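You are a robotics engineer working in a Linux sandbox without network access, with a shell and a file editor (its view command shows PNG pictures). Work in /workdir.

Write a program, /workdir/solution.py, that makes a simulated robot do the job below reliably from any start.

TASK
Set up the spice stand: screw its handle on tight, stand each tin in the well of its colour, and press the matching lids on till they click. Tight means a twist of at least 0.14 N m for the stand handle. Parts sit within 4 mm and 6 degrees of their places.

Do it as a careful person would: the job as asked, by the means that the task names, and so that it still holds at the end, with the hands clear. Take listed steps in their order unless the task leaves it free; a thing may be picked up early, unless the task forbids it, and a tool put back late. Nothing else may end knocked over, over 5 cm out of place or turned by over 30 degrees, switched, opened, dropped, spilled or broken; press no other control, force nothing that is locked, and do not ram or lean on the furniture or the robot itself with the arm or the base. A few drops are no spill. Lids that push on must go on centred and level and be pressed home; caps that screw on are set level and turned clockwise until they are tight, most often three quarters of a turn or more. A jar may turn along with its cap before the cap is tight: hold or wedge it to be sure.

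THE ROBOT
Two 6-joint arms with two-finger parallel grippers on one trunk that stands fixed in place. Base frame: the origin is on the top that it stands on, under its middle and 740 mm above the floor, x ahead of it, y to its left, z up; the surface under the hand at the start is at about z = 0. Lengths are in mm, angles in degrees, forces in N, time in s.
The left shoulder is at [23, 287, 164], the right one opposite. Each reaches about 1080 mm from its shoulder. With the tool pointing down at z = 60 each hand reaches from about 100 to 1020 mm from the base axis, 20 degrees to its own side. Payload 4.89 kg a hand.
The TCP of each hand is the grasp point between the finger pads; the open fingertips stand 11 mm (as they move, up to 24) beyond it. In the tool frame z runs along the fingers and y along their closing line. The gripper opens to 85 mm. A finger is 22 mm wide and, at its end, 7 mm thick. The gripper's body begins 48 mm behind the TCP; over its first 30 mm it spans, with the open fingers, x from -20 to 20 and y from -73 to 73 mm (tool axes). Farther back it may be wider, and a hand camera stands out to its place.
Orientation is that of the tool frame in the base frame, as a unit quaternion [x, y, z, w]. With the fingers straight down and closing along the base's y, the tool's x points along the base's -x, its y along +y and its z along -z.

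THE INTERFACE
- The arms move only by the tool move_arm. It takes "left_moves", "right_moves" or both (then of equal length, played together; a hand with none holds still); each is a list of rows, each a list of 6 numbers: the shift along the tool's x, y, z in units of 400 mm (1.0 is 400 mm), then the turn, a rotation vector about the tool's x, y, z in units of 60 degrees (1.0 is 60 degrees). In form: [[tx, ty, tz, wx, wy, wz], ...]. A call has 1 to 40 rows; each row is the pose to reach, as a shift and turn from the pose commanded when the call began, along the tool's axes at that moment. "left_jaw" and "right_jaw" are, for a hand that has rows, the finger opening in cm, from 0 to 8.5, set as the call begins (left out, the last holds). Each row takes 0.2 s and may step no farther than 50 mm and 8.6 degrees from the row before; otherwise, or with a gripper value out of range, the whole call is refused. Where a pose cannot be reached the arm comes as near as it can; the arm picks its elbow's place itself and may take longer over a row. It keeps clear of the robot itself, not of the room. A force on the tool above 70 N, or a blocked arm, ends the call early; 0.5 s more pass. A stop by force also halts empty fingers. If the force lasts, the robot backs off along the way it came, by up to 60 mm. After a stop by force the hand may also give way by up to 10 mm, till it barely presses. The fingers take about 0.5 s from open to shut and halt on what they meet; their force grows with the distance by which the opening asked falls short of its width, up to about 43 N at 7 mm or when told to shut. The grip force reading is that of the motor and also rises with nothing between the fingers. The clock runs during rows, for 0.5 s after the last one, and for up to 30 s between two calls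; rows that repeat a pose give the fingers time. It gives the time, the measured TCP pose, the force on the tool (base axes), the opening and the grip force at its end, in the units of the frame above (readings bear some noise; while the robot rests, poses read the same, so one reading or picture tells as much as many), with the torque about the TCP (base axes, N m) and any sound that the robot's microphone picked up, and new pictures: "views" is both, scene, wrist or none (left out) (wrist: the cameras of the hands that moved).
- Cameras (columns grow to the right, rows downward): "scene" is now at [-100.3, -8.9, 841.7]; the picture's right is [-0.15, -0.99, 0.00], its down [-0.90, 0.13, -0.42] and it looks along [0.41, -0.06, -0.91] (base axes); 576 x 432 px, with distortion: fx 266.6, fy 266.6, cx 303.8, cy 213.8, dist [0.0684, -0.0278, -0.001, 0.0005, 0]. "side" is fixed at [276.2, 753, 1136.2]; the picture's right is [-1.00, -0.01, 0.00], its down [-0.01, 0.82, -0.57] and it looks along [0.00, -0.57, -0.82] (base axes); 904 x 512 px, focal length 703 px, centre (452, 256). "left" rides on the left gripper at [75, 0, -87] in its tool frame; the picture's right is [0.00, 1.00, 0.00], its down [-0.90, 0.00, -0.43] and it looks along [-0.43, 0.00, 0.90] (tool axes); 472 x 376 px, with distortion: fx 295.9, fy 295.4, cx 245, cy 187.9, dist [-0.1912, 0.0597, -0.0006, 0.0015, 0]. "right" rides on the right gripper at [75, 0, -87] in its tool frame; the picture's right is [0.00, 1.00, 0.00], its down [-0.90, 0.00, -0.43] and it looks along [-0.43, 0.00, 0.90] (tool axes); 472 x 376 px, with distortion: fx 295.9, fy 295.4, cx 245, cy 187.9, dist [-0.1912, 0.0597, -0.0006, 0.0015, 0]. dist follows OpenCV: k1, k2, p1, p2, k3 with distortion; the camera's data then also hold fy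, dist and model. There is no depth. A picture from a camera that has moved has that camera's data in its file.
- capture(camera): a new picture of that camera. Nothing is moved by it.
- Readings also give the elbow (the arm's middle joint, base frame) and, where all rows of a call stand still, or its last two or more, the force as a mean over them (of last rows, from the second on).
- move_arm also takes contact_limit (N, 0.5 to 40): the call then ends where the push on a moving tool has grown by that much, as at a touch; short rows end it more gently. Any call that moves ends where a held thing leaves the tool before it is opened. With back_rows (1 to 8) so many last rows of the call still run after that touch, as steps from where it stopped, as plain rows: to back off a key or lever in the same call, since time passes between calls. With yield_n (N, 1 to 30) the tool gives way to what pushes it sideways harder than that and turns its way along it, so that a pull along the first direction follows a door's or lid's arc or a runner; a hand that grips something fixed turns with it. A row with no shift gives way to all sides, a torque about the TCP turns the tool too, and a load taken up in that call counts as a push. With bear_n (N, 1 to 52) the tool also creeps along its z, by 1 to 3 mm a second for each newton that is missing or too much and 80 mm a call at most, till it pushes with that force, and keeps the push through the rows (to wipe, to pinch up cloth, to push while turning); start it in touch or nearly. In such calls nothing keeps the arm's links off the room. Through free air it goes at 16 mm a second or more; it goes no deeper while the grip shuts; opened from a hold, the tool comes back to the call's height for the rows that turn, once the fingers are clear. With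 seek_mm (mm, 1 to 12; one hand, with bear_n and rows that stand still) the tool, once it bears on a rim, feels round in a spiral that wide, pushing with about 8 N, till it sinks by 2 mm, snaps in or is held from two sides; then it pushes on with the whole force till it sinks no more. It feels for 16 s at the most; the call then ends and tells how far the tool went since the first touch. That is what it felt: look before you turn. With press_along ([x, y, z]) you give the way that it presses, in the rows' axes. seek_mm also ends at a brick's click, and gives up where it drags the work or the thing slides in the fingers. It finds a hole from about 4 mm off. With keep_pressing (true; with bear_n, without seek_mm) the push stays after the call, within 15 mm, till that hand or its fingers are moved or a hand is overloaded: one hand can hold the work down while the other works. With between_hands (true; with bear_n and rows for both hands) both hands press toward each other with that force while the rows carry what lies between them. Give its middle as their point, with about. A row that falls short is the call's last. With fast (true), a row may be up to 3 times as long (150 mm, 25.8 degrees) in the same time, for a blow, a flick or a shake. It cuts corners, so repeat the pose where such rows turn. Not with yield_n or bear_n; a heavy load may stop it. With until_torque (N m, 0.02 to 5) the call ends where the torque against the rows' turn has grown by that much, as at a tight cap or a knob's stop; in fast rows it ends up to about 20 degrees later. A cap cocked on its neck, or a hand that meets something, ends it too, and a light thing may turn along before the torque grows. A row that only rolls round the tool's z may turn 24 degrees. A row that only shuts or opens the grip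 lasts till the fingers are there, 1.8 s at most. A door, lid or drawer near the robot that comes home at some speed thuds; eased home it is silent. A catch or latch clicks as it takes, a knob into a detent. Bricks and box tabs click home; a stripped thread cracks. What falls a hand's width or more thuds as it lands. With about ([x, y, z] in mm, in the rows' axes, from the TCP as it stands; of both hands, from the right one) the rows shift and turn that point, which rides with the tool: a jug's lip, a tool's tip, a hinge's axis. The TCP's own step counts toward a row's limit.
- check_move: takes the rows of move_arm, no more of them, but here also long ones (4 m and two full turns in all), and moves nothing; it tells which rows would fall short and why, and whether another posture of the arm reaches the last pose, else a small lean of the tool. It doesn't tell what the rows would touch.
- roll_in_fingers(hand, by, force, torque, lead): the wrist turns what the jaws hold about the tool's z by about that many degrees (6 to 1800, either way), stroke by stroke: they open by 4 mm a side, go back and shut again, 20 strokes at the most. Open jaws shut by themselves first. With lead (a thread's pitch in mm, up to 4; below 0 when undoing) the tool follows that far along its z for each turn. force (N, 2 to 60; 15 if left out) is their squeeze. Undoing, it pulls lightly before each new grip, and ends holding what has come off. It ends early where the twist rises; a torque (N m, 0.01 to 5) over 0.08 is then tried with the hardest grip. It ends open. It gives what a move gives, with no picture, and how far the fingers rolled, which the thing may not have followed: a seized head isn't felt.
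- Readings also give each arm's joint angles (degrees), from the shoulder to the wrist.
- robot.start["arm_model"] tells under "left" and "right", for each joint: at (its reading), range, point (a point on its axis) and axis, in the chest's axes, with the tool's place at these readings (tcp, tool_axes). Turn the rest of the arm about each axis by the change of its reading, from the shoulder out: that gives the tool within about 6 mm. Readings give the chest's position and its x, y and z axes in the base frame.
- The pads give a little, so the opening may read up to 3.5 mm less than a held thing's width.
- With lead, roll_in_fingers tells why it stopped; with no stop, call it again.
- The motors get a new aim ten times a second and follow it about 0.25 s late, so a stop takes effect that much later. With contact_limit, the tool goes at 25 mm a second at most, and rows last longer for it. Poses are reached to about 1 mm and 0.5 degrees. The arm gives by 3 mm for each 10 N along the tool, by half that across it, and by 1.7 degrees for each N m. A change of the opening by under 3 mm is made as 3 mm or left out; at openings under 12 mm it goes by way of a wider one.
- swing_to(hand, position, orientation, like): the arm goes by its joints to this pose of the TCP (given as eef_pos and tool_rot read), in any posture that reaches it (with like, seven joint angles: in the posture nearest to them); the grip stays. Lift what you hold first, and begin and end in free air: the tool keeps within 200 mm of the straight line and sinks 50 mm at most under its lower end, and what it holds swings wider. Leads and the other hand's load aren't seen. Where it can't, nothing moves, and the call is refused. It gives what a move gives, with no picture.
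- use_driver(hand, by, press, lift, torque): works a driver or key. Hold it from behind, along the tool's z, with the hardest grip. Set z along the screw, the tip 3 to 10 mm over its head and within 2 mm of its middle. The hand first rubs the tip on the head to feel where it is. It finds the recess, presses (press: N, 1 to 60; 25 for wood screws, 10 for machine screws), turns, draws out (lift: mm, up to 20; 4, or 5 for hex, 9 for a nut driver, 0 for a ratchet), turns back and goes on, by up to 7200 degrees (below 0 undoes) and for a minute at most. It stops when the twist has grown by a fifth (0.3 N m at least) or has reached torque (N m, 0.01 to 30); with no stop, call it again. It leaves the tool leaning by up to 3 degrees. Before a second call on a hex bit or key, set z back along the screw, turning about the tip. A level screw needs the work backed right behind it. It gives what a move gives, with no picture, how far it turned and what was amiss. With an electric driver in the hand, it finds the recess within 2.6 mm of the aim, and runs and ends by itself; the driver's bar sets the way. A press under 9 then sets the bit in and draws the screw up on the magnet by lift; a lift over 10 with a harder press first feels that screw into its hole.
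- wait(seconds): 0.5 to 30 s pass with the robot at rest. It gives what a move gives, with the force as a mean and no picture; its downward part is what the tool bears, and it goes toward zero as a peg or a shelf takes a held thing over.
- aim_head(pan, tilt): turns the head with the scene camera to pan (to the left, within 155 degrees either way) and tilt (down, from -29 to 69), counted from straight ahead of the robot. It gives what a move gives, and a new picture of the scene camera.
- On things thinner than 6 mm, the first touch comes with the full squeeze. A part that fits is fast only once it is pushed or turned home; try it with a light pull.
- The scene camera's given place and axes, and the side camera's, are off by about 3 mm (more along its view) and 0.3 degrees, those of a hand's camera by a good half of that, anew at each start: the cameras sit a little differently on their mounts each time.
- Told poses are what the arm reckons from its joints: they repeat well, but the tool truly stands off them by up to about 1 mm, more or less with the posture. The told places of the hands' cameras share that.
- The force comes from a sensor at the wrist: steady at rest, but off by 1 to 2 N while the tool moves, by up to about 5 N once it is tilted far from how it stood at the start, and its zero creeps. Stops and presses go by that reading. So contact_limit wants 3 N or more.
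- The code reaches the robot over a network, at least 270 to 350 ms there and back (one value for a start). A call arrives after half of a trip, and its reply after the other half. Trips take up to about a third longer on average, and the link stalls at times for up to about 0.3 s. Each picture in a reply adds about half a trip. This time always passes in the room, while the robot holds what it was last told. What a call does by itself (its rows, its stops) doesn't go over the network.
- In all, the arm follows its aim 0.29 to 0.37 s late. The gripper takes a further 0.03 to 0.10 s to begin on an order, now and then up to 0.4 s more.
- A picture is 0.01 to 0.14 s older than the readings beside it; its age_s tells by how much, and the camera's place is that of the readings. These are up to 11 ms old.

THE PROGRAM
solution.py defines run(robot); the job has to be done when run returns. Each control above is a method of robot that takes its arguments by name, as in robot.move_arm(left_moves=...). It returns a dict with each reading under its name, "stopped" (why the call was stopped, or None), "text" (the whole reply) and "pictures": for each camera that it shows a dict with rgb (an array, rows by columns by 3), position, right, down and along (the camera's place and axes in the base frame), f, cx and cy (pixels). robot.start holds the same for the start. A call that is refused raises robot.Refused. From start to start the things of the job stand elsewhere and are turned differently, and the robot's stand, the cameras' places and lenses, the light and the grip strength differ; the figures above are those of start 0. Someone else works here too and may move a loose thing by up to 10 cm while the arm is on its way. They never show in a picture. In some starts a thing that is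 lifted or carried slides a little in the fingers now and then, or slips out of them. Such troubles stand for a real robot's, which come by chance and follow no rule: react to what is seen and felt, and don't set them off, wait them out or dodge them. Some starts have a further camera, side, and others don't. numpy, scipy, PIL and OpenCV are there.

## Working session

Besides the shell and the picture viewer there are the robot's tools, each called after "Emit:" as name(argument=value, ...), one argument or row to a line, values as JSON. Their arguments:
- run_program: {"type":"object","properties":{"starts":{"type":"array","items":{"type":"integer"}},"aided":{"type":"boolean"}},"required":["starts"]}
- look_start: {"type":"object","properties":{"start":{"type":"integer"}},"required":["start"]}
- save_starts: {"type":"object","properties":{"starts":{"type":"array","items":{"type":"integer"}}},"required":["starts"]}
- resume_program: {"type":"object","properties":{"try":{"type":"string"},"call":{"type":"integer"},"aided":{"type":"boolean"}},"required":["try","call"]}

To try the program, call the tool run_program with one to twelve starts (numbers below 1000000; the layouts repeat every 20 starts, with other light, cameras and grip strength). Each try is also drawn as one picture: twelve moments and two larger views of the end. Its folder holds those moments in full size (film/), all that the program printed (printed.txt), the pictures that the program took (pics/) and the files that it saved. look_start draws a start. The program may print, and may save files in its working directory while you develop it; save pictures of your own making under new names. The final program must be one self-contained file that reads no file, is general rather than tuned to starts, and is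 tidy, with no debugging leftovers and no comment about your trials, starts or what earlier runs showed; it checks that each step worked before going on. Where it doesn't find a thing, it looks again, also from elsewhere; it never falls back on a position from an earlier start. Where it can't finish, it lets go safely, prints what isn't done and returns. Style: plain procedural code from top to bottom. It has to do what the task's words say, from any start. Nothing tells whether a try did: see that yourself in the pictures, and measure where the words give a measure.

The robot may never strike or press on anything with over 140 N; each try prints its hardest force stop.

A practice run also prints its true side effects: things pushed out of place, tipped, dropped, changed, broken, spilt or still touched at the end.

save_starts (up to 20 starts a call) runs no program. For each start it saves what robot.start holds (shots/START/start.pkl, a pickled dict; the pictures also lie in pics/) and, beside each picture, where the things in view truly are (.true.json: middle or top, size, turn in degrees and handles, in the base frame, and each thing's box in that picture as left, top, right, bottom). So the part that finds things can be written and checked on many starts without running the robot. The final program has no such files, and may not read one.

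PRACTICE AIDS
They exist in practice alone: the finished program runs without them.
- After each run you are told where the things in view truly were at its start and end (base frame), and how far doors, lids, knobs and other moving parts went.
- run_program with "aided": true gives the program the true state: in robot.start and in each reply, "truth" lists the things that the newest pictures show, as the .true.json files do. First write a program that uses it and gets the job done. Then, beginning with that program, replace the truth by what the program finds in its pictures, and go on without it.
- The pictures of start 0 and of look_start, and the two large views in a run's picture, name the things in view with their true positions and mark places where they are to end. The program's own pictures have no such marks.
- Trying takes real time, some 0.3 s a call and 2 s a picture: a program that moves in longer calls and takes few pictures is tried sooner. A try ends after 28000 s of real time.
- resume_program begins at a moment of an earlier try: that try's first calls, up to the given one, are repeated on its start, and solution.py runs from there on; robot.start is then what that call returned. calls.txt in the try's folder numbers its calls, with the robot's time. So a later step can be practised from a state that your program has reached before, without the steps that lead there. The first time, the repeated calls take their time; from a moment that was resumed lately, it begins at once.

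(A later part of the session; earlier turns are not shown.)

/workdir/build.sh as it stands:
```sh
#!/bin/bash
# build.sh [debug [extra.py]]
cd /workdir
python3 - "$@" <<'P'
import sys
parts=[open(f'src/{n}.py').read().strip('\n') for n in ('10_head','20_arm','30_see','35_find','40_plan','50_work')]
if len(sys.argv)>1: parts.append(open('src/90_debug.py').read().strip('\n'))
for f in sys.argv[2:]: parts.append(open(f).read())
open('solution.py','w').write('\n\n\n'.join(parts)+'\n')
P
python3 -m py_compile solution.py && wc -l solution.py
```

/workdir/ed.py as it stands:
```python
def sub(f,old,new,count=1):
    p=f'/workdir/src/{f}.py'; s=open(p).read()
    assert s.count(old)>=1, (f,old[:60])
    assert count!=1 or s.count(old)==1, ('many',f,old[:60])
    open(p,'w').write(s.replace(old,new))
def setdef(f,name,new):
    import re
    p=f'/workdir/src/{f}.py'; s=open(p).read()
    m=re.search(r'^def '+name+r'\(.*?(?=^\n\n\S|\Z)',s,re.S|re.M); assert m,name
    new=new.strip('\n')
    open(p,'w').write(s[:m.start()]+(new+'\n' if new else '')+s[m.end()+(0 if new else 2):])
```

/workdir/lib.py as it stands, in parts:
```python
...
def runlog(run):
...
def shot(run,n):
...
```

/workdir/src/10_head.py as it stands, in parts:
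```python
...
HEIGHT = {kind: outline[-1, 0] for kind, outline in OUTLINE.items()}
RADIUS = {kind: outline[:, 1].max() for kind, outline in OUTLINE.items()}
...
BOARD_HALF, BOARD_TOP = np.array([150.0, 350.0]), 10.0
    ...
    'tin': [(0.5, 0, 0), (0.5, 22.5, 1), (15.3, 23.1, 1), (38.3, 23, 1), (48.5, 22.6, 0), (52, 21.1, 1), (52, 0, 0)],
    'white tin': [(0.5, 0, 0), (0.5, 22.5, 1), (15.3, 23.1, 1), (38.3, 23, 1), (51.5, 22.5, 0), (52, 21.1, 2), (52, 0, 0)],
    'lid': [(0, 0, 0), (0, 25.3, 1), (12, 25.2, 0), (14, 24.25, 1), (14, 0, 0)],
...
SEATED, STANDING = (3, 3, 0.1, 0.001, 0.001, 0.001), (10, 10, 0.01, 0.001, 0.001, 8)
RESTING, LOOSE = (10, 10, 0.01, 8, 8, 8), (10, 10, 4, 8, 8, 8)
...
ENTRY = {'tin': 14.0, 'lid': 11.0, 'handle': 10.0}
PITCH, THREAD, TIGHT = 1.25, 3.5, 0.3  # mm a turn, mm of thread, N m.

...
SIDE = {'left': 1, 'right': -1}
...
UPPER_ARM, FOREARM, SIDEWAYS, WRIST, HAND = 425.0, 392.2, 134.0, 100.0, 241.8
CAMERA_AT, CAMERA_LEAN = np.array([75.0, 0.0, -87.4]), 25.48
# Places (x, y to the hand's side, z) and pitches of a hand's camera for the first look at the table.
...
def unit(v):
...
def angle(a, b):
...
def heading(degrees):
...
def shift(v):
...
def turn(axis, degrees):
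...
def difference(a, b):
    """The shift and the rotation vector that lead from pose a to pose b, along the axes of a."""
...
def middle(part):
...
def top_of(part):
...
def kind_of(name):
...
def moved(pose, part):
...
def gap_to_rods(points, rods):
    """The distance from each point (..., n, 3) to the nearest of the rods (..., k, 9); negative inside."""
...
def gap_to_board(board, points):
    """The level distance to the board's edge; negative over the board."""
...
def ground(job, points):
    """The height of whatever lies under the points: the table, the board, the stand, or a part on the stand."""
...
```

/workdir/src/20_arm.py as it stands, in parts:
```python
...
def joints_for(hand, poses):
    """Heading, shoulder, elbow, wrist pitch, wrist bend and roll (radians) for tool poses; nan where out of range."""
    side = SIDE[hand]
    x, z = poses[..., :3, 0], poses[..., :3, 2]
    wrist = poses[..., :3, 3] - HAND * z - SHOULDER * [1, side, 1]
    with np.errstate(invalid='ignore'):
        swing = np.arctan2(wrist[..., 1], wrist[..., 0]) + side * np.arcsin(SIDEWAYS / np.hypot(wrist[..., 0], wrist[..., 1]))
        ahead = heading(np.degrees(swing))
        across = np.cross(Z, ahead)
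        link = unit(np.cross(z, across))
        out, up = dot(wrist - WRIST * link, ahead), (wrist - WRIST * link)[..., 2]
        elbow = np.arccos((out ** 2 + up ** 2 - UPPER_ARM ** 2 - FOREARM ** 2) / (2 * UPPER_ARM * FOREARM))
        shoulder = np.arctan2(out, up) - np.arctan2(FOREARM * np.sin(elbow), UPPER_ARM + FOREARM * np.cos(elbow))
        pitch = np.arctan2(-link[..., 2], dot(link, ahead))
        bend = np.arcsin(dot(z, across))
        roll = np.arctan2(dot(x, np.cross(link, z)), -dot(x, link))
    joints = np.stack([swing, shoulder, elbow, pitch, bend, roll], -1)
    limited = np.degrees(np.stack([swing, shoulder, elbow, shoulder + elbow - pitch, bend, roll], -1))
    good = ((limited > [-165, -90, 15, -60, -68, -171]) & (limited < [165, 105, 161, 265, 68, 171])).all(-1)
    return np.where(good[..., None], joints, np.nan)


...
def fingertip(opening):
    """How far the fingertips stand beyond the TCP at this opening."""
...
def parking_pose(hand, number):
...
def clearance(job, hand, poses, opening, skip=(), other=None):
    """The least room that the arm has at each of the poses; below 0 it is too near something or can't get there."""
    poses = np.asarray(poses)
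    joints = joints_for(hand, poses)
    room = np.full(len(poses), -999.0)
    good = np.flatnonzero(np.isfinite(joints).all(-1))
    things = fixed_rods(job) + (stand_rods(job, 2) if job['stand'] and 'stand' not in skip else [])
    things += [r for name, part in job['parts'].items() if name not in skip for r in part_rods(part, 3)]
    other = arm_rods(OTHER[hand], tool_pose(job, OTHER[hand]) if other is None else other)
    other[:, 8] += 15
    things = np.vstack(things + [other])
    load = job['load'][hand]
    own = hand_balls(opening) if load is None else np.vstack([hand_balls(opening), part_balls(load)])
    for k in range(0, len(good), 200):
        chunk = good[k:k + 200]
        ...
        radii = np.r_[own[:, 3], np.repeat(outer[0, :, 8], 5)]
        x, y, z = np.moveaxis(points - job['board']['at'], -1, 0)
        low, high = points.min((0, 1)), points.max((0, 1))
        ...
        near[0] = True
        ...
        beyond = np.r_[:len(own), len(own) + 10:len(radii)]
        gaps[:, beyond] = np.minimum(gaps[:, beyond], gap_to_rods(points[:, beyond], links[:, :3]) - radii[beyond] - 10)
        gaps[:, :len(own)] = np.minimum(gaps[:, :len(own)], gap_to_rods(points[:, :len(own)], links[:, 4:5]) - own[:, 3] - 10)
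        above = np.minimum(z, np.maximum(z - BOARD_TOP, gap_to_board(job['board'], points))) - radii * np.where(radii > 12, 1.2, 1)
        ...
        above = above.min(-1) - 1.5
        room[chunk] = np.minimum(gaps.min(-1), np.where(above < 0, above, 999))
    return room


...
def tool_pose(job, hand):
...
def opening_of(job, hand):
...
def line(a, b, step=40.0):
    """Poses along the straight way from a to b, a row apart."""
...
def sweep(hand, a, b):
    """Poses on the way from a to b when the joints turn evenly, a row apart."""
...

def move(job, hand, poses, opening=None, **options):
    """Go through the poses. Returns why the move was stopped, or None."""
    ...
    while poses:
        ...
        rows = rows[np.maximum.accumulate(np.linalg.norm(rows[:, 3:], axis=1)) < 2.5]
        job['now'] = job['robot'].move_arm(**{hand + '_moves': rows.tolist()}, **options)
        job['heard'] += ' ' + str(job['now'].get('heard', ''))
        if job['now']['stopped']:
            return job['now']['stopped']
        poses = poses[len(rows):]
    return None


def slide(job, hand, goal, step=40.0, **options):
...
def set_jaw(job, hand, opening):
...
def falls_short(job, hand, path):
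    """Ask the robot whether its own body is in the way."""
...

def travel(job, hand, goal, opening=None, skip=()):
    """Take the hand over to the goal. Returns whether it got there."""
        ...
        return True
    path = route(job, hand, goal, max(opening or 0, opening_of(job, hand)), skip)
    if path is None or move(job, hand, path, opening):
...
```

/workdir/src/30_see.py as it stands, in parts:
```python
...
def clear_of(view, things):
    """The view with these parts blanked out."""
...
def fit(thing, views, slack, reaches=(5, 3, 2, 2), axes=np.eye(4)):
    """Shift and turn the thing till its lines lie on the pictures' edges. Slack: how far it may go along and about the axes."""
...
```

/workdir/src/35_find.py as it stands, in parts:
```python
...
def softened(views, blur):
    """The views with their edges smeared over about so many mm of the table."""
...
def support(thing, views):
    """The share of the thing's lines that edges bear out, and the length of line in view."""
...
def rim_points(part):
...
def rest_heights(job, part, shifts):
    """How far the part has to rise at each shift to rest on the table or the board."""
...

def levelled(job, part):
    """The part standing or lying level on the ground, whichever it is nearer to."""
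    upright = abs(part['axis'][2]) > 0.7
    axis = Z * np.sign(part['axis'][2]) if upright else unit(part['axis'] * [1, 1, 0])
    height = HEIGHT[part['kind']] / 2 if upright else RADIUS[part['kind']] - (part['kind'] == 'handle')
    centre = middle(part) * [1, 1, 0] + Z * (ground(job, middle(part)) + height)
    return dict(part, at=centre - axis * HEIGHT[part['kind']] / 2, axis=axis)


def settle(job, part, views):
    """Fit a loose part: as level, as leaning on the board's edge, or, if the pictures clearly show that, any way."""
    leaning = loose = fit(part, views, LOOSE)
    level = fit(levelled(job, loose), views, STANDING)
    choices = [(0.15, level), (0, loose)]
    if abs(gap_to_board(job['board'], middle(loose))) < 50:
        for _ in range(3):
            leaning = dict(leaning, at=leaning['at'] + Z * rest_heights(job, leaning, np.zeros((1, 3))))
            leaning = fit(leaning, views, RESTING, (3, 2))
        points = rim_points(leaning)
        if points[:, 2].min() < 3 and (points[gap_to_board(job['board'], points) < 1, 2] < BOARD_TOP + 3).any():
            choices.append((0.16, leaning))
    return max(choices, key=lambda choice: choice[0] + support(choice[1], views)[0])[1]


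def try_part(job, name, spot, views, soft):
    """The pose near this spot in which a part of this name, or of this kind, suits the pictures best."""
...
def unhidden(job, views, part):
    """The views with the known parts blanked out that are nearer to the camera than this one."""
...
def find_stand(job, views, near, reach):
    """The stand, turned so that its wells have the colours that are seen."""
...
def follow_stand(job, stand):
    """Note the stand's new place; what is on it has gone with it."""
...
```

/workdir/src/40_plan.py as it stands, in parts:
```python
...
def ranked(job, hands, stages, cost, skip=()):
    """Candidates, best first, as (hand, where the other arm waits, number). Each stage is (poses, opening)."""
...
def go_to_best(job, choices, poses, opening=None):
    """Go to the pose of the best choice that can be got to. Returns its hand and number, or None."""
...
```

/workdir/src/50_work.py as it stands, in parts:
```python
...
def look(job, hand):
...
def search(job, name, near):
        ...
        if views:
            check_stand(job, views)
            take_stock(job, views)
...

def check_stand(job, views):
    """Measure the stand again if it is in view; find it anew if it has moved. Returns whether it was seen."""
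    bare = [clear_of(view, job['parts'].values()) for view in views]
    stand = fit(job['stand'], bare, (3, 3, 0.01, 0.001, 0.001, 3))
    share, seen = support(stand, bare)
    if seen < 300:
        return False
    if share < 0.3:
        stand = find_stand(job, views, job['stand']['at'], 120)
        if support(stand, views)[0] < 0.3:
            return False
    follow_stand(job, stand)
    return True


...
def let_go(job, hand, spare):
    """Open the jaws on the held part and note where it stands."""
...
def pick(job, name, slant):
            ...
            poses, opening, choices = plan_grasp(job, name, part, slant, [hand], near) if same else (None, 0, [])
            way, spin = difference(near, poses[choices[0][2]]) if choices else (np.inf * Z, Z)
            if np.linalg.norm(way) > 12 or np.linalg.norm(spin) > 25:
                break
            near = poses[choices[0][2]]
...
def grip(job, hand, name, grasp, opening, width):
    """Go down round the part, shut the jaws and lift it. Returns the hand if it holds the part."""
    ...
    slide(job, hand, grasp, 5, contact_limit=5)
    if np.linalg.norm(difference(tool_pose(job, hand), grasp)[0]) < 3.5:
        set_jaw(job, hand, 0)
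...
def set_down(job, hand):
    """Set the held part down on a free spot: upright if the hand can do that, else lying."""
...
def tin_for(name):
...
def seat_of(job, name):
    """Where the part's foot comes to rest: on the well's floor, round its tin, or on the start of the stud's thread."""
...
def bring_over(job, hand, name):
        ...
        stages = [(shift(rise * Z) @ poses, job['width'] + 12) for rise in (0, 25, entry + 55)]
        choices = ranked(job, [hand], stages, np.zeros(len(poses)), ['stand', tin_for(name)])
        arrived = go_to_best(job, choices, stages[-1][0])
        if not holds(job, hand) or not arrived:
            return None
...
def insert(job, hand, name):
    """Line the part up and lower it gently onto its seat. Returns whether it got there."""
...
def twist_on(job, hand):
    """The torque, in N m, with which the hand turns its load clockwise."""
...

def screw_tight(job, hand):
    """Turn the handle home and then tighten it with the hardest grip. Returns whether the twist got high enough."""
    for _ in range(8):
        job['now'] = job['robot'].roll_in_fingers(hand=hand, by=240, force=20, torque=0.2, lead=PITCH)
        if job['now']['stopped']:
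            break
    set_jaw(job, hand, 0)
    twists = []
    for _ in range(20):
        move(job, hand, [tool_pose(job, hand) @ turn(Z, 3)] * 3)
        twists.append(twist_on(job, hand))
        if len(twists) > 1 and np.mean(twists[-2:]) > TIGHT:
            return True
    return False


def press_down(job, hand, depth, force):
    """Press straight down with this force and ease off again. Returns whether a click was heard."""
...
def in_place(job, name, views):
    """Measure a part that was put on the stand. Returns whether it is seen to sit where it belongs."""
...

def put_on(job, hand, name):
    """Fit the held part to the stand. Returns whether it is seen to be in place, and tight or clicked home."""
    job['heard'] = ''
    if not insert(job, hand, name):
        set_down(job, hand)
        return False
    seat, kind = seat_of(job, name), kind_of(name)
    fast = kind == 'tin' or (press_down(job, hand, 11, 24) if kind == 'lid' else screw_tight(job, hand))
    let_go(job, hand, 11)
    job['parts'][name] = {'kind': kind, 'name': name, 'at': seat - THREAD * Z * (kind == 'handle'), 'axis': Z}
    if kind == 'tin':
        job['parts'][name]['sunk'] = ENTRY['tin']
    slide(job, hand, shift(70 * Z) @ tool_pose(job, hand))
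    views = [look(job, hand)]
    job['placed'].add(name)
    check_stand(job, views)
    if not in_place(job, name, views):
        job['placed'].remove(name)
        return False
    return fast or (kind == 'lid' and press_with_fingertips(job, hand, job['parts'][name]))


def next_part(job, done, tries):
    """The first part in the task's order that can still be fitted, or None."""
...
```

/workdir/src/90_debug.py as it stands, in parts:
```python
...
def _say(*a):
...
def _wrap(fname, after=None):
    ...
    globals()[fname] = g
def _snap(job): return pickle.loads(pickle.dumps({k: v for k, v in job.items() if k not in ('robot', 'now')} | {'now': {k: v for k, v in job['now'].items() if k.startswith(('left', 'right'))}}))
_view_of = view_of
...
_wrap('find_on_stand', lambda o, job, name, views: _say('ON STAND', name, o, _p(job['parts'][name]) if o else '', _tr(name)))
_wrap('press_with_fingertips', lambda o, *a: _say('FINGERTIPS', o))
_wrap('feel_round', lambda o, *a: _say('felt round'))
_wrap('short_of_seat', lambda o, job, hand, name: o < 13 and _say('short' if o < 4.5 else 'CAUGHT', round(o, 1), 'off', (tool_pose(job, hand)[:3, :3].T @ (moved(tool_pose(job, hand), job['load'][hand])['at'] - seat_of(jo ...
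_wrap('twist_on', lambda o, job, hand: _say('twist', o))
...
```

```bash
cd /workdir && cat > e2.py <<'E'
exec(open('ed.py').read())
sub('10_head',"[(0.5, 0, 0), (0.5, 22.5, 1), (15.3, 23.1, 1), (38.3, 23, 1), (51.5, 22.5, 0), (52, 21.1, 2), (52, 0, 0)]","[(0.5, 0, 0), (0.5, 22.7, 1), (15.3, 23.1, 1), (38, 23, 1), (51.5, 22.45, 0), (52, 21.6, 2), (52, 0, 0)]")
# joint limits as room
sub('10_head',"CAMERA_AT, CAMERA_LEAN =","JOINT_LOW, JOINT_HIGH = np.array([(-165, -90, 15, -60, -68, -171), (165, 105, 158, 265, 68, 171)])\nCAMERA_AT, CAMERA_LEAN =")
sub('10_head',"for tool poses; nan where out of range.","for tool poses; nan where out of reach.")
sub('10_head','''    joints = np.stack([swing, shoulder, elbow, pitch, bend, roll], -1)
    limited = np.degrees(np.stack([swing, shoulder, elbow, shoulder + elbow - pitch, bend, roll], -1))
    good = ((limited > [-165, -90, 15, -60, -68, -171]) & (limited < [165, 105, 161, 265, 68, 171])).all(-1)
    return np.where(good[..., None], joints, np.nan)
''','''    return np.stack([swing, shoulder, elbow, pitch, bend, roll], -1)


def joint_room(joints):
    """How far the joint that is nearest to its end still is from there, as about so many mm of the hand's way."""
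    angles = np.degrees(joints)
    angles[..., 3] = angles[..., 1] + angles[..., 2] - angles[..., 3]
    return np.nan_to_num(5 * np.minimum(angles - JOINT_LOW, JOINT_HIGH - angles).min(-1), nan=-999)
''')
sub('20_arm','''    room = np.full(len(poses), -999.0)
    good = np.flatnonzero(np.isfinite(joints).all(-1))
''','''    room = joint_room(joints)
    good = np.flatnonzero(room > -40)
''')
sub('20_arm',"gap_to_rods(points[:, beyond], links[:, :3]) - radii[beyond] - 10)","gap_to_rods(points[:, beyond], links[:, :3]) - radii[beyond] - 10)\n        gaps[:, :len(own)] = np.minimum(gaps[:, :len(own)], gap_to_rods(points[:, :len(own)], links[:, :1]) - own[:, 3] - 32)")
sub('20_arm',"room[chunk] = np.minimum(gaps.min(-1), np.where(above < 0, above, 999))","room[chunk] = np.minimum.reduce([room[chunk], gaps.min(-1), np.where(above < 0, above, 999)])")
sub('20_arm','''def move(job, hand''','''def command(job, control, **arguments):
    """Call one of the robot's controls. Returns why it was stopped or refused, or None."""
    try:
        job['now'] = getattr(job['robot'], control)(**arguments)
    except job['robot'].Refused as refusal:
        return str(refusal)
    job['heard'] += ' ' + str(job['now'].get('heard'))
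    return job['now']['stopped']


def move(job, hand''')
sub('20_arm','''        job['now'] = job['robot'].move_arm(**{hand + '_moves': rows.tolist()}, **options)
        job['heard'] += ' ' + str(job['now'].get('heard', ''))
        if job['now']['stopped']:
            return job['now']['stopped']
''','''        stop = command(job, 'move_arm', **{hand + '_moves': rows.tolist()}, **options)
        if stop:
            return stop
''')
setdef('20_arm','is_at','''
def alike(a, b, distance, degrees):
    way, spin = difference(a, b)
    return np.linalg.norm(way) < distance and np.linalg.norm(spin) < degrees


def is_at(job, hand, goal):
    return alike(tool_pose(job, hand), goal, 3, 2)
''')
sub('50_work','''            way, spin = difference(near, poses[choices[0][2]]) if choices else (np.inf * Z, Z)
            if np.linalg.norm(way) > 12 or np.linalg.norm(spin) > 25:
''','''            if not choices or not alike(near, poses[choices[0][2]], 12, 25):
''')
sub('50_work',"    if np.linalg.norm(difference(tool_pose(job, hand), grasp)[0]) < 3.5:","    if alike(tool_pose(job, hand), grasp, 3.5, 4):")
setdef('50_work','check_stand','''
def check_stand(job, views):
    """Measure the stand again if it is in view; find it anew if it has moved. Returns whether it was seen."""
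    bare = [clear_of(view, job['parts'].values()) for view in views]
    stand = fit(job['stand'], bare, (3, 3, 0.01, 0.001, 0.001, 3))
    share, seen = support(stand, bare)
    if share < 0.3 and seen > 300:
        stand = find_stand(job, views, job['stand']['at'], 120)
        share, seen = support(stand, views)
    if share < (0.3 if seen > 300 else 0.5) or seen < 120:
        return False
    follow_stand(job, stand)
    return True
''')
sub('50_work','''        choices = ranked(job, [hand], stages, np.zeros(len(poses)), ['stand', tin_for(name)])
        arrived = go_to_best(job, choices, stages[-1][0])
''','''        turned = [(poses @ turn(Z, degrees), job['width'] + 12) for degrees in (-45, 45) if name == 'handle']
        choices = ranked(job, [hand], stages + turned, np.zeros(len(poses)), ['stand', tin_for(name)])
        arrived = go_to_best(job, choices, stages[-1][0])
''')
setdef('50_work','screw_tight','''
def screw_tight(job, hand):
    """Turn the handle home and then tighten it with the hardest grip. Returns whether the twist got high enough."""
    for _ in range(8):
        if command(job, 'roll_in_fingers', hand=hand, by=240, force=20, torque=0.2, lead=PITCH):
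            break
    set_jaw(job, hand, 0)
    twists = []
    for _ in range(14):
        move(job, hand, [tool_pose(job, hand) @ turn(Z, 3)] * 3)
        twists.append(twist_on(job, hand))
        if len(twists) > 1 and np.mean(twists[-2:]) > 2 * TIGHT:
            return True
    return np.median(twists[-7:]) > TIGHT
''')
sub('10_head',"PITCH, THREAD, TIGHT = 1.25, 3.5, 0.3","PITCH, THREAD, TIGHT = 1.25, 3.5, 0.16")
setdef('50_work','press_down','')
setdef('50_work','press_with_fingertips','''
def press_home(job, hand, lid):
    """Press a lid that sits level on its tin down with the shut fingers. Returns whether it clicked."""
    above = shift(top_of(lid) + (fingertip(0) + 4) * Z)
    above[:3, :3] = tool_pose(job, hand)[:3, :3]
    job['heard'] = ''
    for force in (32, 40):
        slide(job, hand, above, opening=0)
        slide(job, hand, shift(-26 * Z) @ above, 1, contact_limit=force)
        clicked = 'snap' in job['heard'] or 'click' in job['heard']
        if clicked:
            break
    slide(job, hand, shift(45 * Z) @ above)
    return clicked
''')
setdef('50_work','put_on','''
def put_on(job, hand, name):
    """Fit the held part to the stand. Returns whether it is seen to be in place, and tight or clicked home."""
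    if not insert(job, hand, name):
        set_down(job, hand)
        return False
    seat, kind = seat_of(job, name), kind_of(name)
    tight = kind == 'handle' and screw_tight(job, hand)
    let_go(job, hand, 11)
    job['parts'][name] = {'kind': kind, 'name': name, 'at': seat - THREAD * Z * (kind == 'handle'), 'axis': Z}
    if kind == 'tin':
        job['parts'][name]['sunk'] = ENTRY['tin']
    job['placed'].add(name)
    for rise in (70, 50):
        slide(job, hand, shift(rise * Z) @ tool_pose(job, hand))
        views = [look(job, hand)]
        check_stand(job, views)
        if in_place(job, name, views):
            return press_home(job, hand, job['parts'][name]) if kind == 'lid' else tight or kind == 'tin'
    if not tight:
        job['placed'].remove(name)
    return False
''')
s=open('src/90_debug.py').read()
s=s.replace("_wrap('press_with_fingertips', lambda o, *a: _say('FINGERTIPS', o))","_wrap('press_home', lambda o, *a: o or _say('NO CLICK'))")
s=s.replace("o < 13 and _say('short'","o < 13 and _once(o) and _say('short'").replace("def _snap(job)","_seen = [None]\ndef _once(o): new = _seen[0] != o; _seen[0] = o; return new\ndef _snap(job)")
open('src/90_debug.py','w').write(s)
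E
python3 e2.py && grep -n "isfinite\|nan" src/[1-5]*.py
```

```text
Traceback (most recent call last):
  File "/workdir/e2.py", line 5, in <module>
    sub('10_head',"for tool poses; nan where out of range.","for tool poses; nan where out of reach.")
    ~~~^^^^^^^^^^^^^^^^^^^^^^^^^^^^^^^^^^^^^^^^^^^^^^^^^^^^^^^^^^^^^^^^^^^^^^^^^^^^^^^^^^^^^^^^^^^^^^^
  File "<string>", line 3, in sub
AssertionError: ('10_head', 'for tool poses; nan where out of range.')
```

```bash
cd /workdir && python3 - <<'E'
s=open('e2.py').read().split('\n')
s=[l for i,l in enumerate(s) if i not in (1,3)]
s='\n'.join(s).replace("sub('10_head',\"for tool poses","sub('20_arm',\"for tool poses").replace("sub('10_head','''    joints = np.stack","sub('20_arm','''    joints = np.stack")
exec(s)
E
grep -n "isfinite\|nan" src/[1-5]*.py; grep -n "JOINT_LOW" src/*.py
```

```text
src/20_arm.py:4:    """Heading, shoulder, elbow, wrist pitch, wrist bend and roll (radians) for tool poses; nan where out of reach."""
src/20_arm.py:26:    return np.nan_to_num(5 * np.minimum(angles - JOINT_LOW, JOINT_HIGH - angles).min(-1), nan=-999)
src/20_arm.py:160:    if not np.isfinite(first + last).all():
src/30_see.py:35:        if np.isfinite(link).all():
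src/40_plan.py:13:            score = room - cost - np.nan_to_num(roll) - 5 * rank - 2 * (spot > 0)
src/10_head.py:66:JOINT_LOW, JOINT_HIGH = np.array([(-165, -90, 15, -60, -68, -171), (165, 105, 158, 265, 68, 171)])
src/20_arm.py:26:    return np.nan_to_num(5 * np.minimum(angles - JOINT_LOW, JOINT_HIGH - angles).min(-1), nan=-999)
```

```bash
cd /workdir && cat > e3.py <<'E'
exec(open('ed.py').read())
setdef('20_arm','route','''
def route(job, hand, goal, opening):
    """The lowest way over to the goal that has room: up, across and down. None if there is none."""
    start, ways = tool_pose(job, hand), []
    ends = np.array([start, goal])
    room_at_ends = clearance(job, hand, ends, opening)
    for height, pull in ((0, 0), (130, 0), (170, 0), (220, 0), (280, 0), (340, 0), (280, 0.5), (340, 0.8)):
        a, b = (shift(Z * max(height - pose[2, 3], 0)) @ pose for pose in ends)
        stops = [a, b]
        if pull:
            via = parking_pose(hand, 0)
            via[:3, 3] = (1 - pull) * (a + b)[:3, 3] / 2 + pull * np.array([360, 250 * SIDE[hand], height])
            stops = [a, via, b]
        legs = [sweep(hand, p, q) for p, q in zip(stops, stops[1:])]
        legs = [line(start, a)] * bool(a[2, 3] > start[2, 3]) + legs + [line(b, goal)] * bool(b[2, 3] > goal[2, 3])
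        path = np.concatenate(legs)
        room = clearance(job, hand, path, opening)
        from_ends = np.linalg.norm(path[:, None, :3, 3] - ends[:, :3, 3], axis=-1)
        wanted = np.minimum((room_at_ends + 0.12 * np.maximum(from_ends - 50, 0)).min(-1), 25)
        if (room > np.minimum(wanted, 0) - 2).all():
            ways.append((max((wanted - room).max(), 2), path))
    return next((path for _, path in sorted(ways, key=lambda way: way[0]) if not falls_short(job, hand, path)), None)
''')
sub('20_arm',"def travel(job, hand, goal, opening=None, skip=()):","def travel(job, hand, goal, opening=None):")
sub('20_arm',"opening_of(job, hand)), skip)","opening_of(job, hand)))")
setdef('35_find','levelled','''
def levelled(job, part):
    """The part standing or lying level on the ground, whichever it is nearer to."""
    upright = abs(part['axis'][2]) > 0.7
    axis = Z * np.sign(part['axis'][2]) if upright else unit(part['axis'] * [1, 1, 0])
    height = HEIGHT[part['kind']] / 2 if upright else RADIUS[part['kind']] - (part['kind'] == 'handle')
    under = ground(job, middle(part) + 3 * heading(np.arange(0, 360, 90))).max()
    centre = middle(part) * [1, 1, 0] + Z * (under + height)
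    return dict(part, at=centre - axis * HEIGHT[part['kind']] / 2, axis=axis)


def leaning(job, part):
    """The part as it would rest partly on the table and partly on the board's edge."""
    if abs(part['axis'][2]) > 0.7:
        gaps = gap_to_board(job['board'], middle(part) + np.array([0 * X, X, Y]))
        tilts = np.radians(np.arange(8, 36, 0.5))
        foot_beyond = gaps[0] - HEIGHT[part['kind']] / 2 * np.sin(tilts)
        tilt = tilts[np.abs(foot_beyond * np.tan(tilts) + RADIUS[part['kind']] * np.sin(tilts) - BOARD_TOP).argmin()]
        axis = np.sign(part['axis'][2]) * (Z * np.cos(tilt) + unit(np.r_[gaps[1:] - gaps[0], 0]) * np.sin(tilt))
        part = dict(part, at=middle(part) - axis * HEIGHT[part['kind']] / 2, axis=axis)
    return dict(part, at=part['at'] + Z * rest_heights(job, part, np.zeros((1, 3))))
''')
setdef('35_find','settle','''
def settle(job, part, views):
    """Fit a loose part: as level, as leaning on the board's edge, or, if the pictures clearly show that, any way."""
    tilted = loose = fit(part, views, LOOSE)
    level = fit(levelled(job, loose), views, STANDING)
    overhang, upright = gap_to_board(job['board'], middle(level)), abs(level['axis'][2]) > 0.7
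    choices = [(0, loose), (0.03 if upright and 5 < overhang < RADIUS[part['kind']] - 5 else 0.15, level)]
    if abs(overhang) < 50:
        for _ in range(3):
            tilted = fit(leaning(job, tilted), views, (10, 10, 0.01, 1, 1, 1) if upright else RESTING, (3, 2))
        points = rim_points(tilted)
        over = gap_to_board(job['board'], points) < 1
        if points[:, 2].min() < 3 and (points[over, 2] < BOARD_TOP + 3).any() and gap_to_board(job['board'], middle(tilted)) > -3 - 50 * (not upright):
            choices.append((0.15, tilted))
    return max(choices, key=lambda choice: choice[0] + support(choice[1], views)[0])[1]
''')
E
python3 e3.py && cat > t_edge.py <<'E'
exec(open('lib.py').read())
for run in ['013_start0']+[f'015_start{k}' for k in (1,2,3,4)]:
    L=runlog(run)
    for n,l in L.items():
        job=l['job']
        if not job.get('stand') or n<45: continue
        for name,p in job['parts'].items():
            t=l['truth'].get(name)
            if t is None or name in job['placed']: continue
            c=np.array(t['centre'])
            if abs(gap_to_board(job['board'],c))>32 or np.linalg.norm(np.array(job['now'][l['hand']+'_eef_pos'])-c)>110 or np.linalg.norm(c-middle(p))>12: continue
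            jb,v,T=shot(run,n); p=dict(p,name=name); jb['parts'].pop(name); vv=unhidden(jb,[v],p)
            a=settle(jb,p,vv); b=try_part(jb,name,middle(p)*[1,1,0],vv,softened(vv,1.8))
            print(run[4:],n,name,'gap %.1f'%gap_to_board(job['board'],c),'true tilt',t['tilt'],'|',*[f"{(middle(q)-c).round(1)} {angle(q['axis'],Z):.0f} {support(q,vv)[0]:.2f}" for q in (a,b)])
E
OMP_NUM_THREADS=1 python3 t_edge.py
```

```text
start0 51 handle gap 17.5 true tilt 83 | [1.8 1.4 0.8] 83 0.59 [1.8 1.4 0.8] 83 0.60
start0 53 handle gap 17.5 true tilt 83 | [1.7 1.2 0.8] 83 0.62 [ 0.7  6.7 -6. ] 90 0.24
start0 61 yellow lid gap -9.3 true tilt 0 | [1.9 0.6 0. ] 0 0.00 [-19.1 -20.4  -3. ] 16 -0.20
start0 73 handle gap -24.8 true tilt 0 | [ 1.3  0.2 -0.5] 0 0.55 [ 1.3  0.2 -0.5] 0 0.55
start0 255 red tin gap -2.3 true tilt 0 | [ 0.4 -0.2 -0. ] 0 0.65 [ 0.4 -0.2 -0. ] 0 0.65
start0 257 red tin gap -2.3 true tilt 0 | [ 0.4 -0.3 -0. ] 0 0.70 [ 0.4 -0.3 -0. ] 0 0.70
start0 280 yellow tin gap 17.5 true tilt 18 | [ 0.4 -0.7 -0.2] 18 0.72 [ 0.4 -0.7 -0.2] 18 0.72
start0 282 yellow tin gap 17.5 true tilt 18 | [ 0.3 -0.7 -0.2] 18 0.76 [ 0.3 -0.7 -0.2] 18 0.76
start0 357 white lid gap -29.8 true tilt 0 | [2.3 1.1 0. ] 0 0.62 [2.3 1.1 0. ] 0 0.62
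start0 577 red lid gap 8.9 true tilt 17 | [1.  0.3 0.1] 17 0.79 [1.  0.3 0.1] 17 0.79
start0 579 red lid gap 8.9 true tilt 17 | [1.  0.3 0.1] 17 0.80 [1.  0.3 0.1] 17 0.80
start0 753 yellow lid gap -9.3 true tilt 0 | [0.7 0.5 0. ] 0 0.75 [0.7 0.5 0. ] 0 0.75
start0 756 yellow lid gap -9.3 true tilt 0 | [ 0.9  0.9 -0. ] 0 0.85 [ 0.9  0.9 -0. ] 0 0.85
start0 759 yellow lid gap -9.3 true tilt 0 | [0.8 0.6 0. ] 0 0.79 [0.8 0.6 0. ] 0 0.79
start0 780 yellow lid gap -9.3 true tilt 0 | [1.  0.9 0. ] 0 0.77 [1.  0.9 0. ] 0 0.77
start0 782 yellow lid gap -9.3 true tilt 0 | [0.8 1.1 0. ] 0 0.77 [0.8 1.1 0. ] 0 0.77
start1 100 white tin gap 30.7 true tilt 0 | [-0.1  0.4  0. ] 0 0.58 [-0.1  0.4  0. ] 0 0.58
start1 102 white tin gap 30.7 true tilt 0 | [0.4 0.2 0. ] 0 0.62 [0.4 0.2 0. ] 0 0.62
start1 205 green tin gap 23.2 true tilt 15 | [ 0.6  0.2 -0.2] 14 0.76 [ 0.6  0.2 -0.2] 14 0.76
start1 207 green tin gap 23.2 true tilt 15 | [ 0.9  0.1 -0.2] 15 0.79 [ 0.9  0.1 -0.2] 15 0.79
start2 101 white tin gap 30.8 true tilt 0 | [ 1.  -0.1 -0. ] 0 0.63 [ 1.  -0.1 -0. ] 0 0.63
start2 103 white tin gap 30.8 true tilt 0 | [ 1.  -0.2 -0. ] 0 0.67 [ 1.1 -0.2  0. ] 0 0.67
start2 139 green tin gap -12.8 true tilt 0 | [-1.   0.6 -0. ] 0 0.68 [-1.   0.6 -0. ] 0 0.68
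start2 141 green tin gap -12.8 true tilt 0 | [-0.9  0.3 -0. ] 0 0.71 [-0.9  0.3 -0. ] 0 0.71
start2 146 yellow tin gap -11.5 true tilt 0 | [ 0.6  5.2 -2.5] 12 0.46 [-4.3  5.7  0.7] 18 0.57
start2 183 yellow tin gap -11.5 true tilt 0 | [-1.   0.7 -0. ] 0 0.65 [-1.   0.7 -0. ] 0 0.65
start2 185 yellow tin gap -11.5 true tilt 0 | [-0.9  0.6 -0. ] 0 0.70 [-0.9  0.6 -0. ] 0 0.70
start2 231 black tin gap -19.3 true tilt 0 | [ 0.3  1.5 -0. ] 0 0.62 [ 0.3  1.5 -0. ] 0 0.62
start2 233 black tin gap -19.3 true tilt 0 | [0.1 1.4 0. ] 0 0.66 [0.1 1.4 0. ] 0 0.66
start2 401 red lid gap 8.0 true tilt 18 | [ 1.9  0.6 -0.7] 18 0.78 [ 1.9  0.6 -0.7] 18 0.78
start2 404 red lid gap 8.0 true tilt 18 | [ 1.5  0.7 -0.7] 18 0.78 [ 1.5  0.7 -0.7] 18 0.78
start2 410 red lid gap 30.8 true tilt 0 | [ 1.5 -0.4  0. ] 0 0.78 [ 1.5 -0.4  0. ] 0 0.78
start2 413 red lid gap 30.8 true tilt 0 | [ 1.7 -0.3  0. ] 0 0.75 [ 1.7 -0.3  0. ] 0 0.75
start2 415 red lid gap 30.8 true tilt 0 | [ 1.8 -0.7  0. ] 0 0.74 [ 1.8 -0.7  0. ] 0 0.74
start2 468 purple lid gap -0.1 true tilt 0 | [1.3 0.9 0. ] 0 0.76 [1.3 0.9 0. ] 0 0.76
start3 51 handle gap 24.9 true tilt 91 | [0.8 1.7 0. ] 90 0.73 [0.8 1.7 0. ] 90 0.73
start3 53 handle gap 24.9 true tilt 91 | [ 0.3  1.7 -0. ] 90 0.66 [ 0.3  1.7 -0. ] 90 0.66
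start3 59 handle gap 24.9 true tilt 91 | [1.1 1.7 0. ] 90 0.73 [1.1 1.7 0. ] 90 0.73
start3 61 handle gap 24.9 true tilt 91 | [ 0.3  1.6 -0. ] 90 0.66 [ 0.3  1.6 -0. ] 90 0.66
start3 67 handle gap 24.9 true tilt 91 | [0.9 1.7 0. ] 90 0.76 [0.9 1.7 0. ] 90 0.76
start3 69 handle gap 24.9 true tilt 91 | [0.8 1.7 0. ] 90 0.73 [0.8 1.7 0. ] 90 0.73
start3 216 green tin gap -7.7 true tilt 0 | [-0.2  0.3 -0. ] 0 0.70 [-0.2  0.3 -0. ] 0 0.70
start3 218 green tin gap -7.7 true tilt 0 | [-0.3  0.3  0. ] 0 0.76 [-0.3  0.3  0. ] 0 0.76
start3 329 white lid gap -24.4 true tilt 0 | [0.6 1.7 0. ] 0 0.61 [0.6 1.7 0. ] 0 0.61
start3 331 white lid gap -24.4 true tilt 0 | [0.3 1.7 0. ] 0 0.60 [0.3 1.7 0. ] 0 0.60
start4 51 handle gap -13.1 true tilt 84 | [ 1.3 -1.1 -0.1] 84 0.52 [-1.7 10.4  3. ] 90 0.31
start4 53 handle gap -13.1 true tilt 84 | [ 1.6 -1.  -0.1] 84 0.55 [ 0.4 12.1  3. ] 90 0.22
start4 73 handle gap -24.1 true tilt 0 | [ 1.3 -0.9 -0.5] 0 0.56 [ 1.3 -0.9 -0.5] 0 0.56
start4 107 white tin gap -9.6 true tilt 0 | [-0.2  0.1  0. ] 0 0.45 [-0.2  0.1  0. ] 0 0.45
start4 109 white tin gap -9.6 true tilt 0 | [0.2 0.2 0. ] 0 0.47 [0.2 0.2 0. ] 0 0.47
start4 115 white tin gap -9.6 true tilt 0 | [-0.1 -0.1  0. ] 0 0.46 [-0.1 -0.1  0. ] 0 0.46
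start4 117 white tin gap -9.6 true tilt 0 | [-0.2  0.2  0. ] 0 0.46 [-0.2  0.2  0. ] 0 0.46
start4 124 white tin gap -9.6 true tilt 0 | [-0.3  0.  -0. ] 0 0.43 [-0.3  0.  -0. ] 0 0.43
start4 126 white tin gap -9.6 true tilt 0 | [0.1 0.3 0. ] 0 0.41 [4.4 0.4 0. ] 0 0.37
start4 357 black tin gap -15.6 true tilt 0 | [ 0.4  0.3 -0. ] 0 0.64 [ 0.4  0.3 -0. ] 0 0.64
start4 359 black tin gap -15.6 true tilt 0 | [0.3 0.2 0. ] 0 0.68 [0.3 0.2 0. ] 0 0.68
start4 382 white lid gap -27.0 true tilt 0 | [ 2.3 -0.1  0. ] 0 0.50 [ 2.3 -0.1  0. ] 0 0.50
start4 384 white lid gap -27.0 true tilt 0 | [ 2.1 -0.6  0. ] 0 0.49 [-0.5 -2.1  0. ] 0 0.43
start4 430 red lid gap 3.8 true tilt 22 | [ 0.4 -1.  -0.1] 21 0.81 [ 0.4 -1.  -0.1] 21 0.81
start4 432 red lid gap 3.8 true tilt 22 | [ 0.1 -1.3 -0.1] 22 0.81 [ 0.1 -1.3 -0.1] 22 0.81
```

```bash
cd /workdir && cat t_find.py | head -30; OMP_NUM_THREADS=1 timeout 560 python3 t_find.py 2>&1 | tail -30 | cut -c1-220
```

```text
exec(open('/workdir/lib.py').read())
import pickle
from multiprocessing import Pool
cv2.setNumThreads(1)
def one(s):
    job,V,T=surveyed(s); P=true_parts(T); S=V[:3]+V[6:9]; t0=time.time()
    st=find_stand(job,S,job['board']['at']+10*Z,136); out=[]
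    if abs((st['yaw']-job['stand']['yaw']+180)%360-180)>3: out.append('STAND YAW')
    take_stock(job,S); t=time.time()-t0
    for n,p in P.items():
        f=job['parts'].get(n)
        if f is None: out.append(f'MISS {n} {p["c"]} {p["tilt"]}'); continue
        e=np.linalg.norm(middle(f)-p['c']); tl=angle(f['axis'],Z)
        if e>4.5 or abs(tl-p['tilt'])>15: out.append(f"{n} e{e:.0f} t{tl:.0f}/{p['tilt']}")
    pickle.dump(job,open(f'/tmp/J{s}.pk','wb'))
    for h in SIDE: set_pose(job,h,parking_pose(h,0),85)
    for n in NAMES:
        f=job['parts'].pop(n,None)
        if f is None: continue
        for sl in (0,)*bool(f['axis'][2]>.7)+slants_for(f):
            ch=plan_grasp(job,n,f,sl,hands_for(f['at']))[2]
            if ch: break
        if not ch: out.append(f'NO GRASP {n} {middle(f).round()} {f["axis"].round(1)}')
        elif sl not in(0,60) or ch[0][0]!=hands_for(f['at'])[0] or ch[0][1]: out.append(f'{n}@{sl}:{ch[0][0]}{ch[0][1]}')
    return f"{s} {t:.0f}s | "+'; '.join(out)
with Pool(2) as p: print(*p.map(one,range(20)),sep='\n')
0 14s | handle@60:left0
1 12s | 
2 13s | white tin@0:right1; yellow lid@0:left0; purple lid@0:left2
3 15s | handle@90:left0; white tin@0:right0; purple lid@0:left0
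4 13s | 
5 13s | white tin@60:right2; red lid@0:left0
6 16s | white tin@0:right1; purple lid@0:left0
7 17s | white tin@0:right1; yellow lid@0:left1
8 17s | white tin@0:right0; yellow lid@0:left2
9 14s | 
10 15s | handle@75:right0; white tin@0:right1; yellow lid@0:left0; purple lid@0:left2
11 14s | yellow lid@0:left0
12 14s | handle@60:left0
13 13s | purple lid@0:left1
14 17s | green tin@90:right0; yellow lid@0:left0
15 13s | NO GRASP handle [ 329. -447.   15.] [ 1.  -0.2 -0. ]; white tin@0:right1; red lid@0:left0
16 23s | white tin@0:right1; green tin@90:left0
17 12s | white tin@0:right1
18 13s | white tin@60:right1; red tin@75:left0; purple lid@0:left2
19 15s | 
```

```bash
cd /workdir && ./build.sh debug
```

```text
1738 solution.py
```

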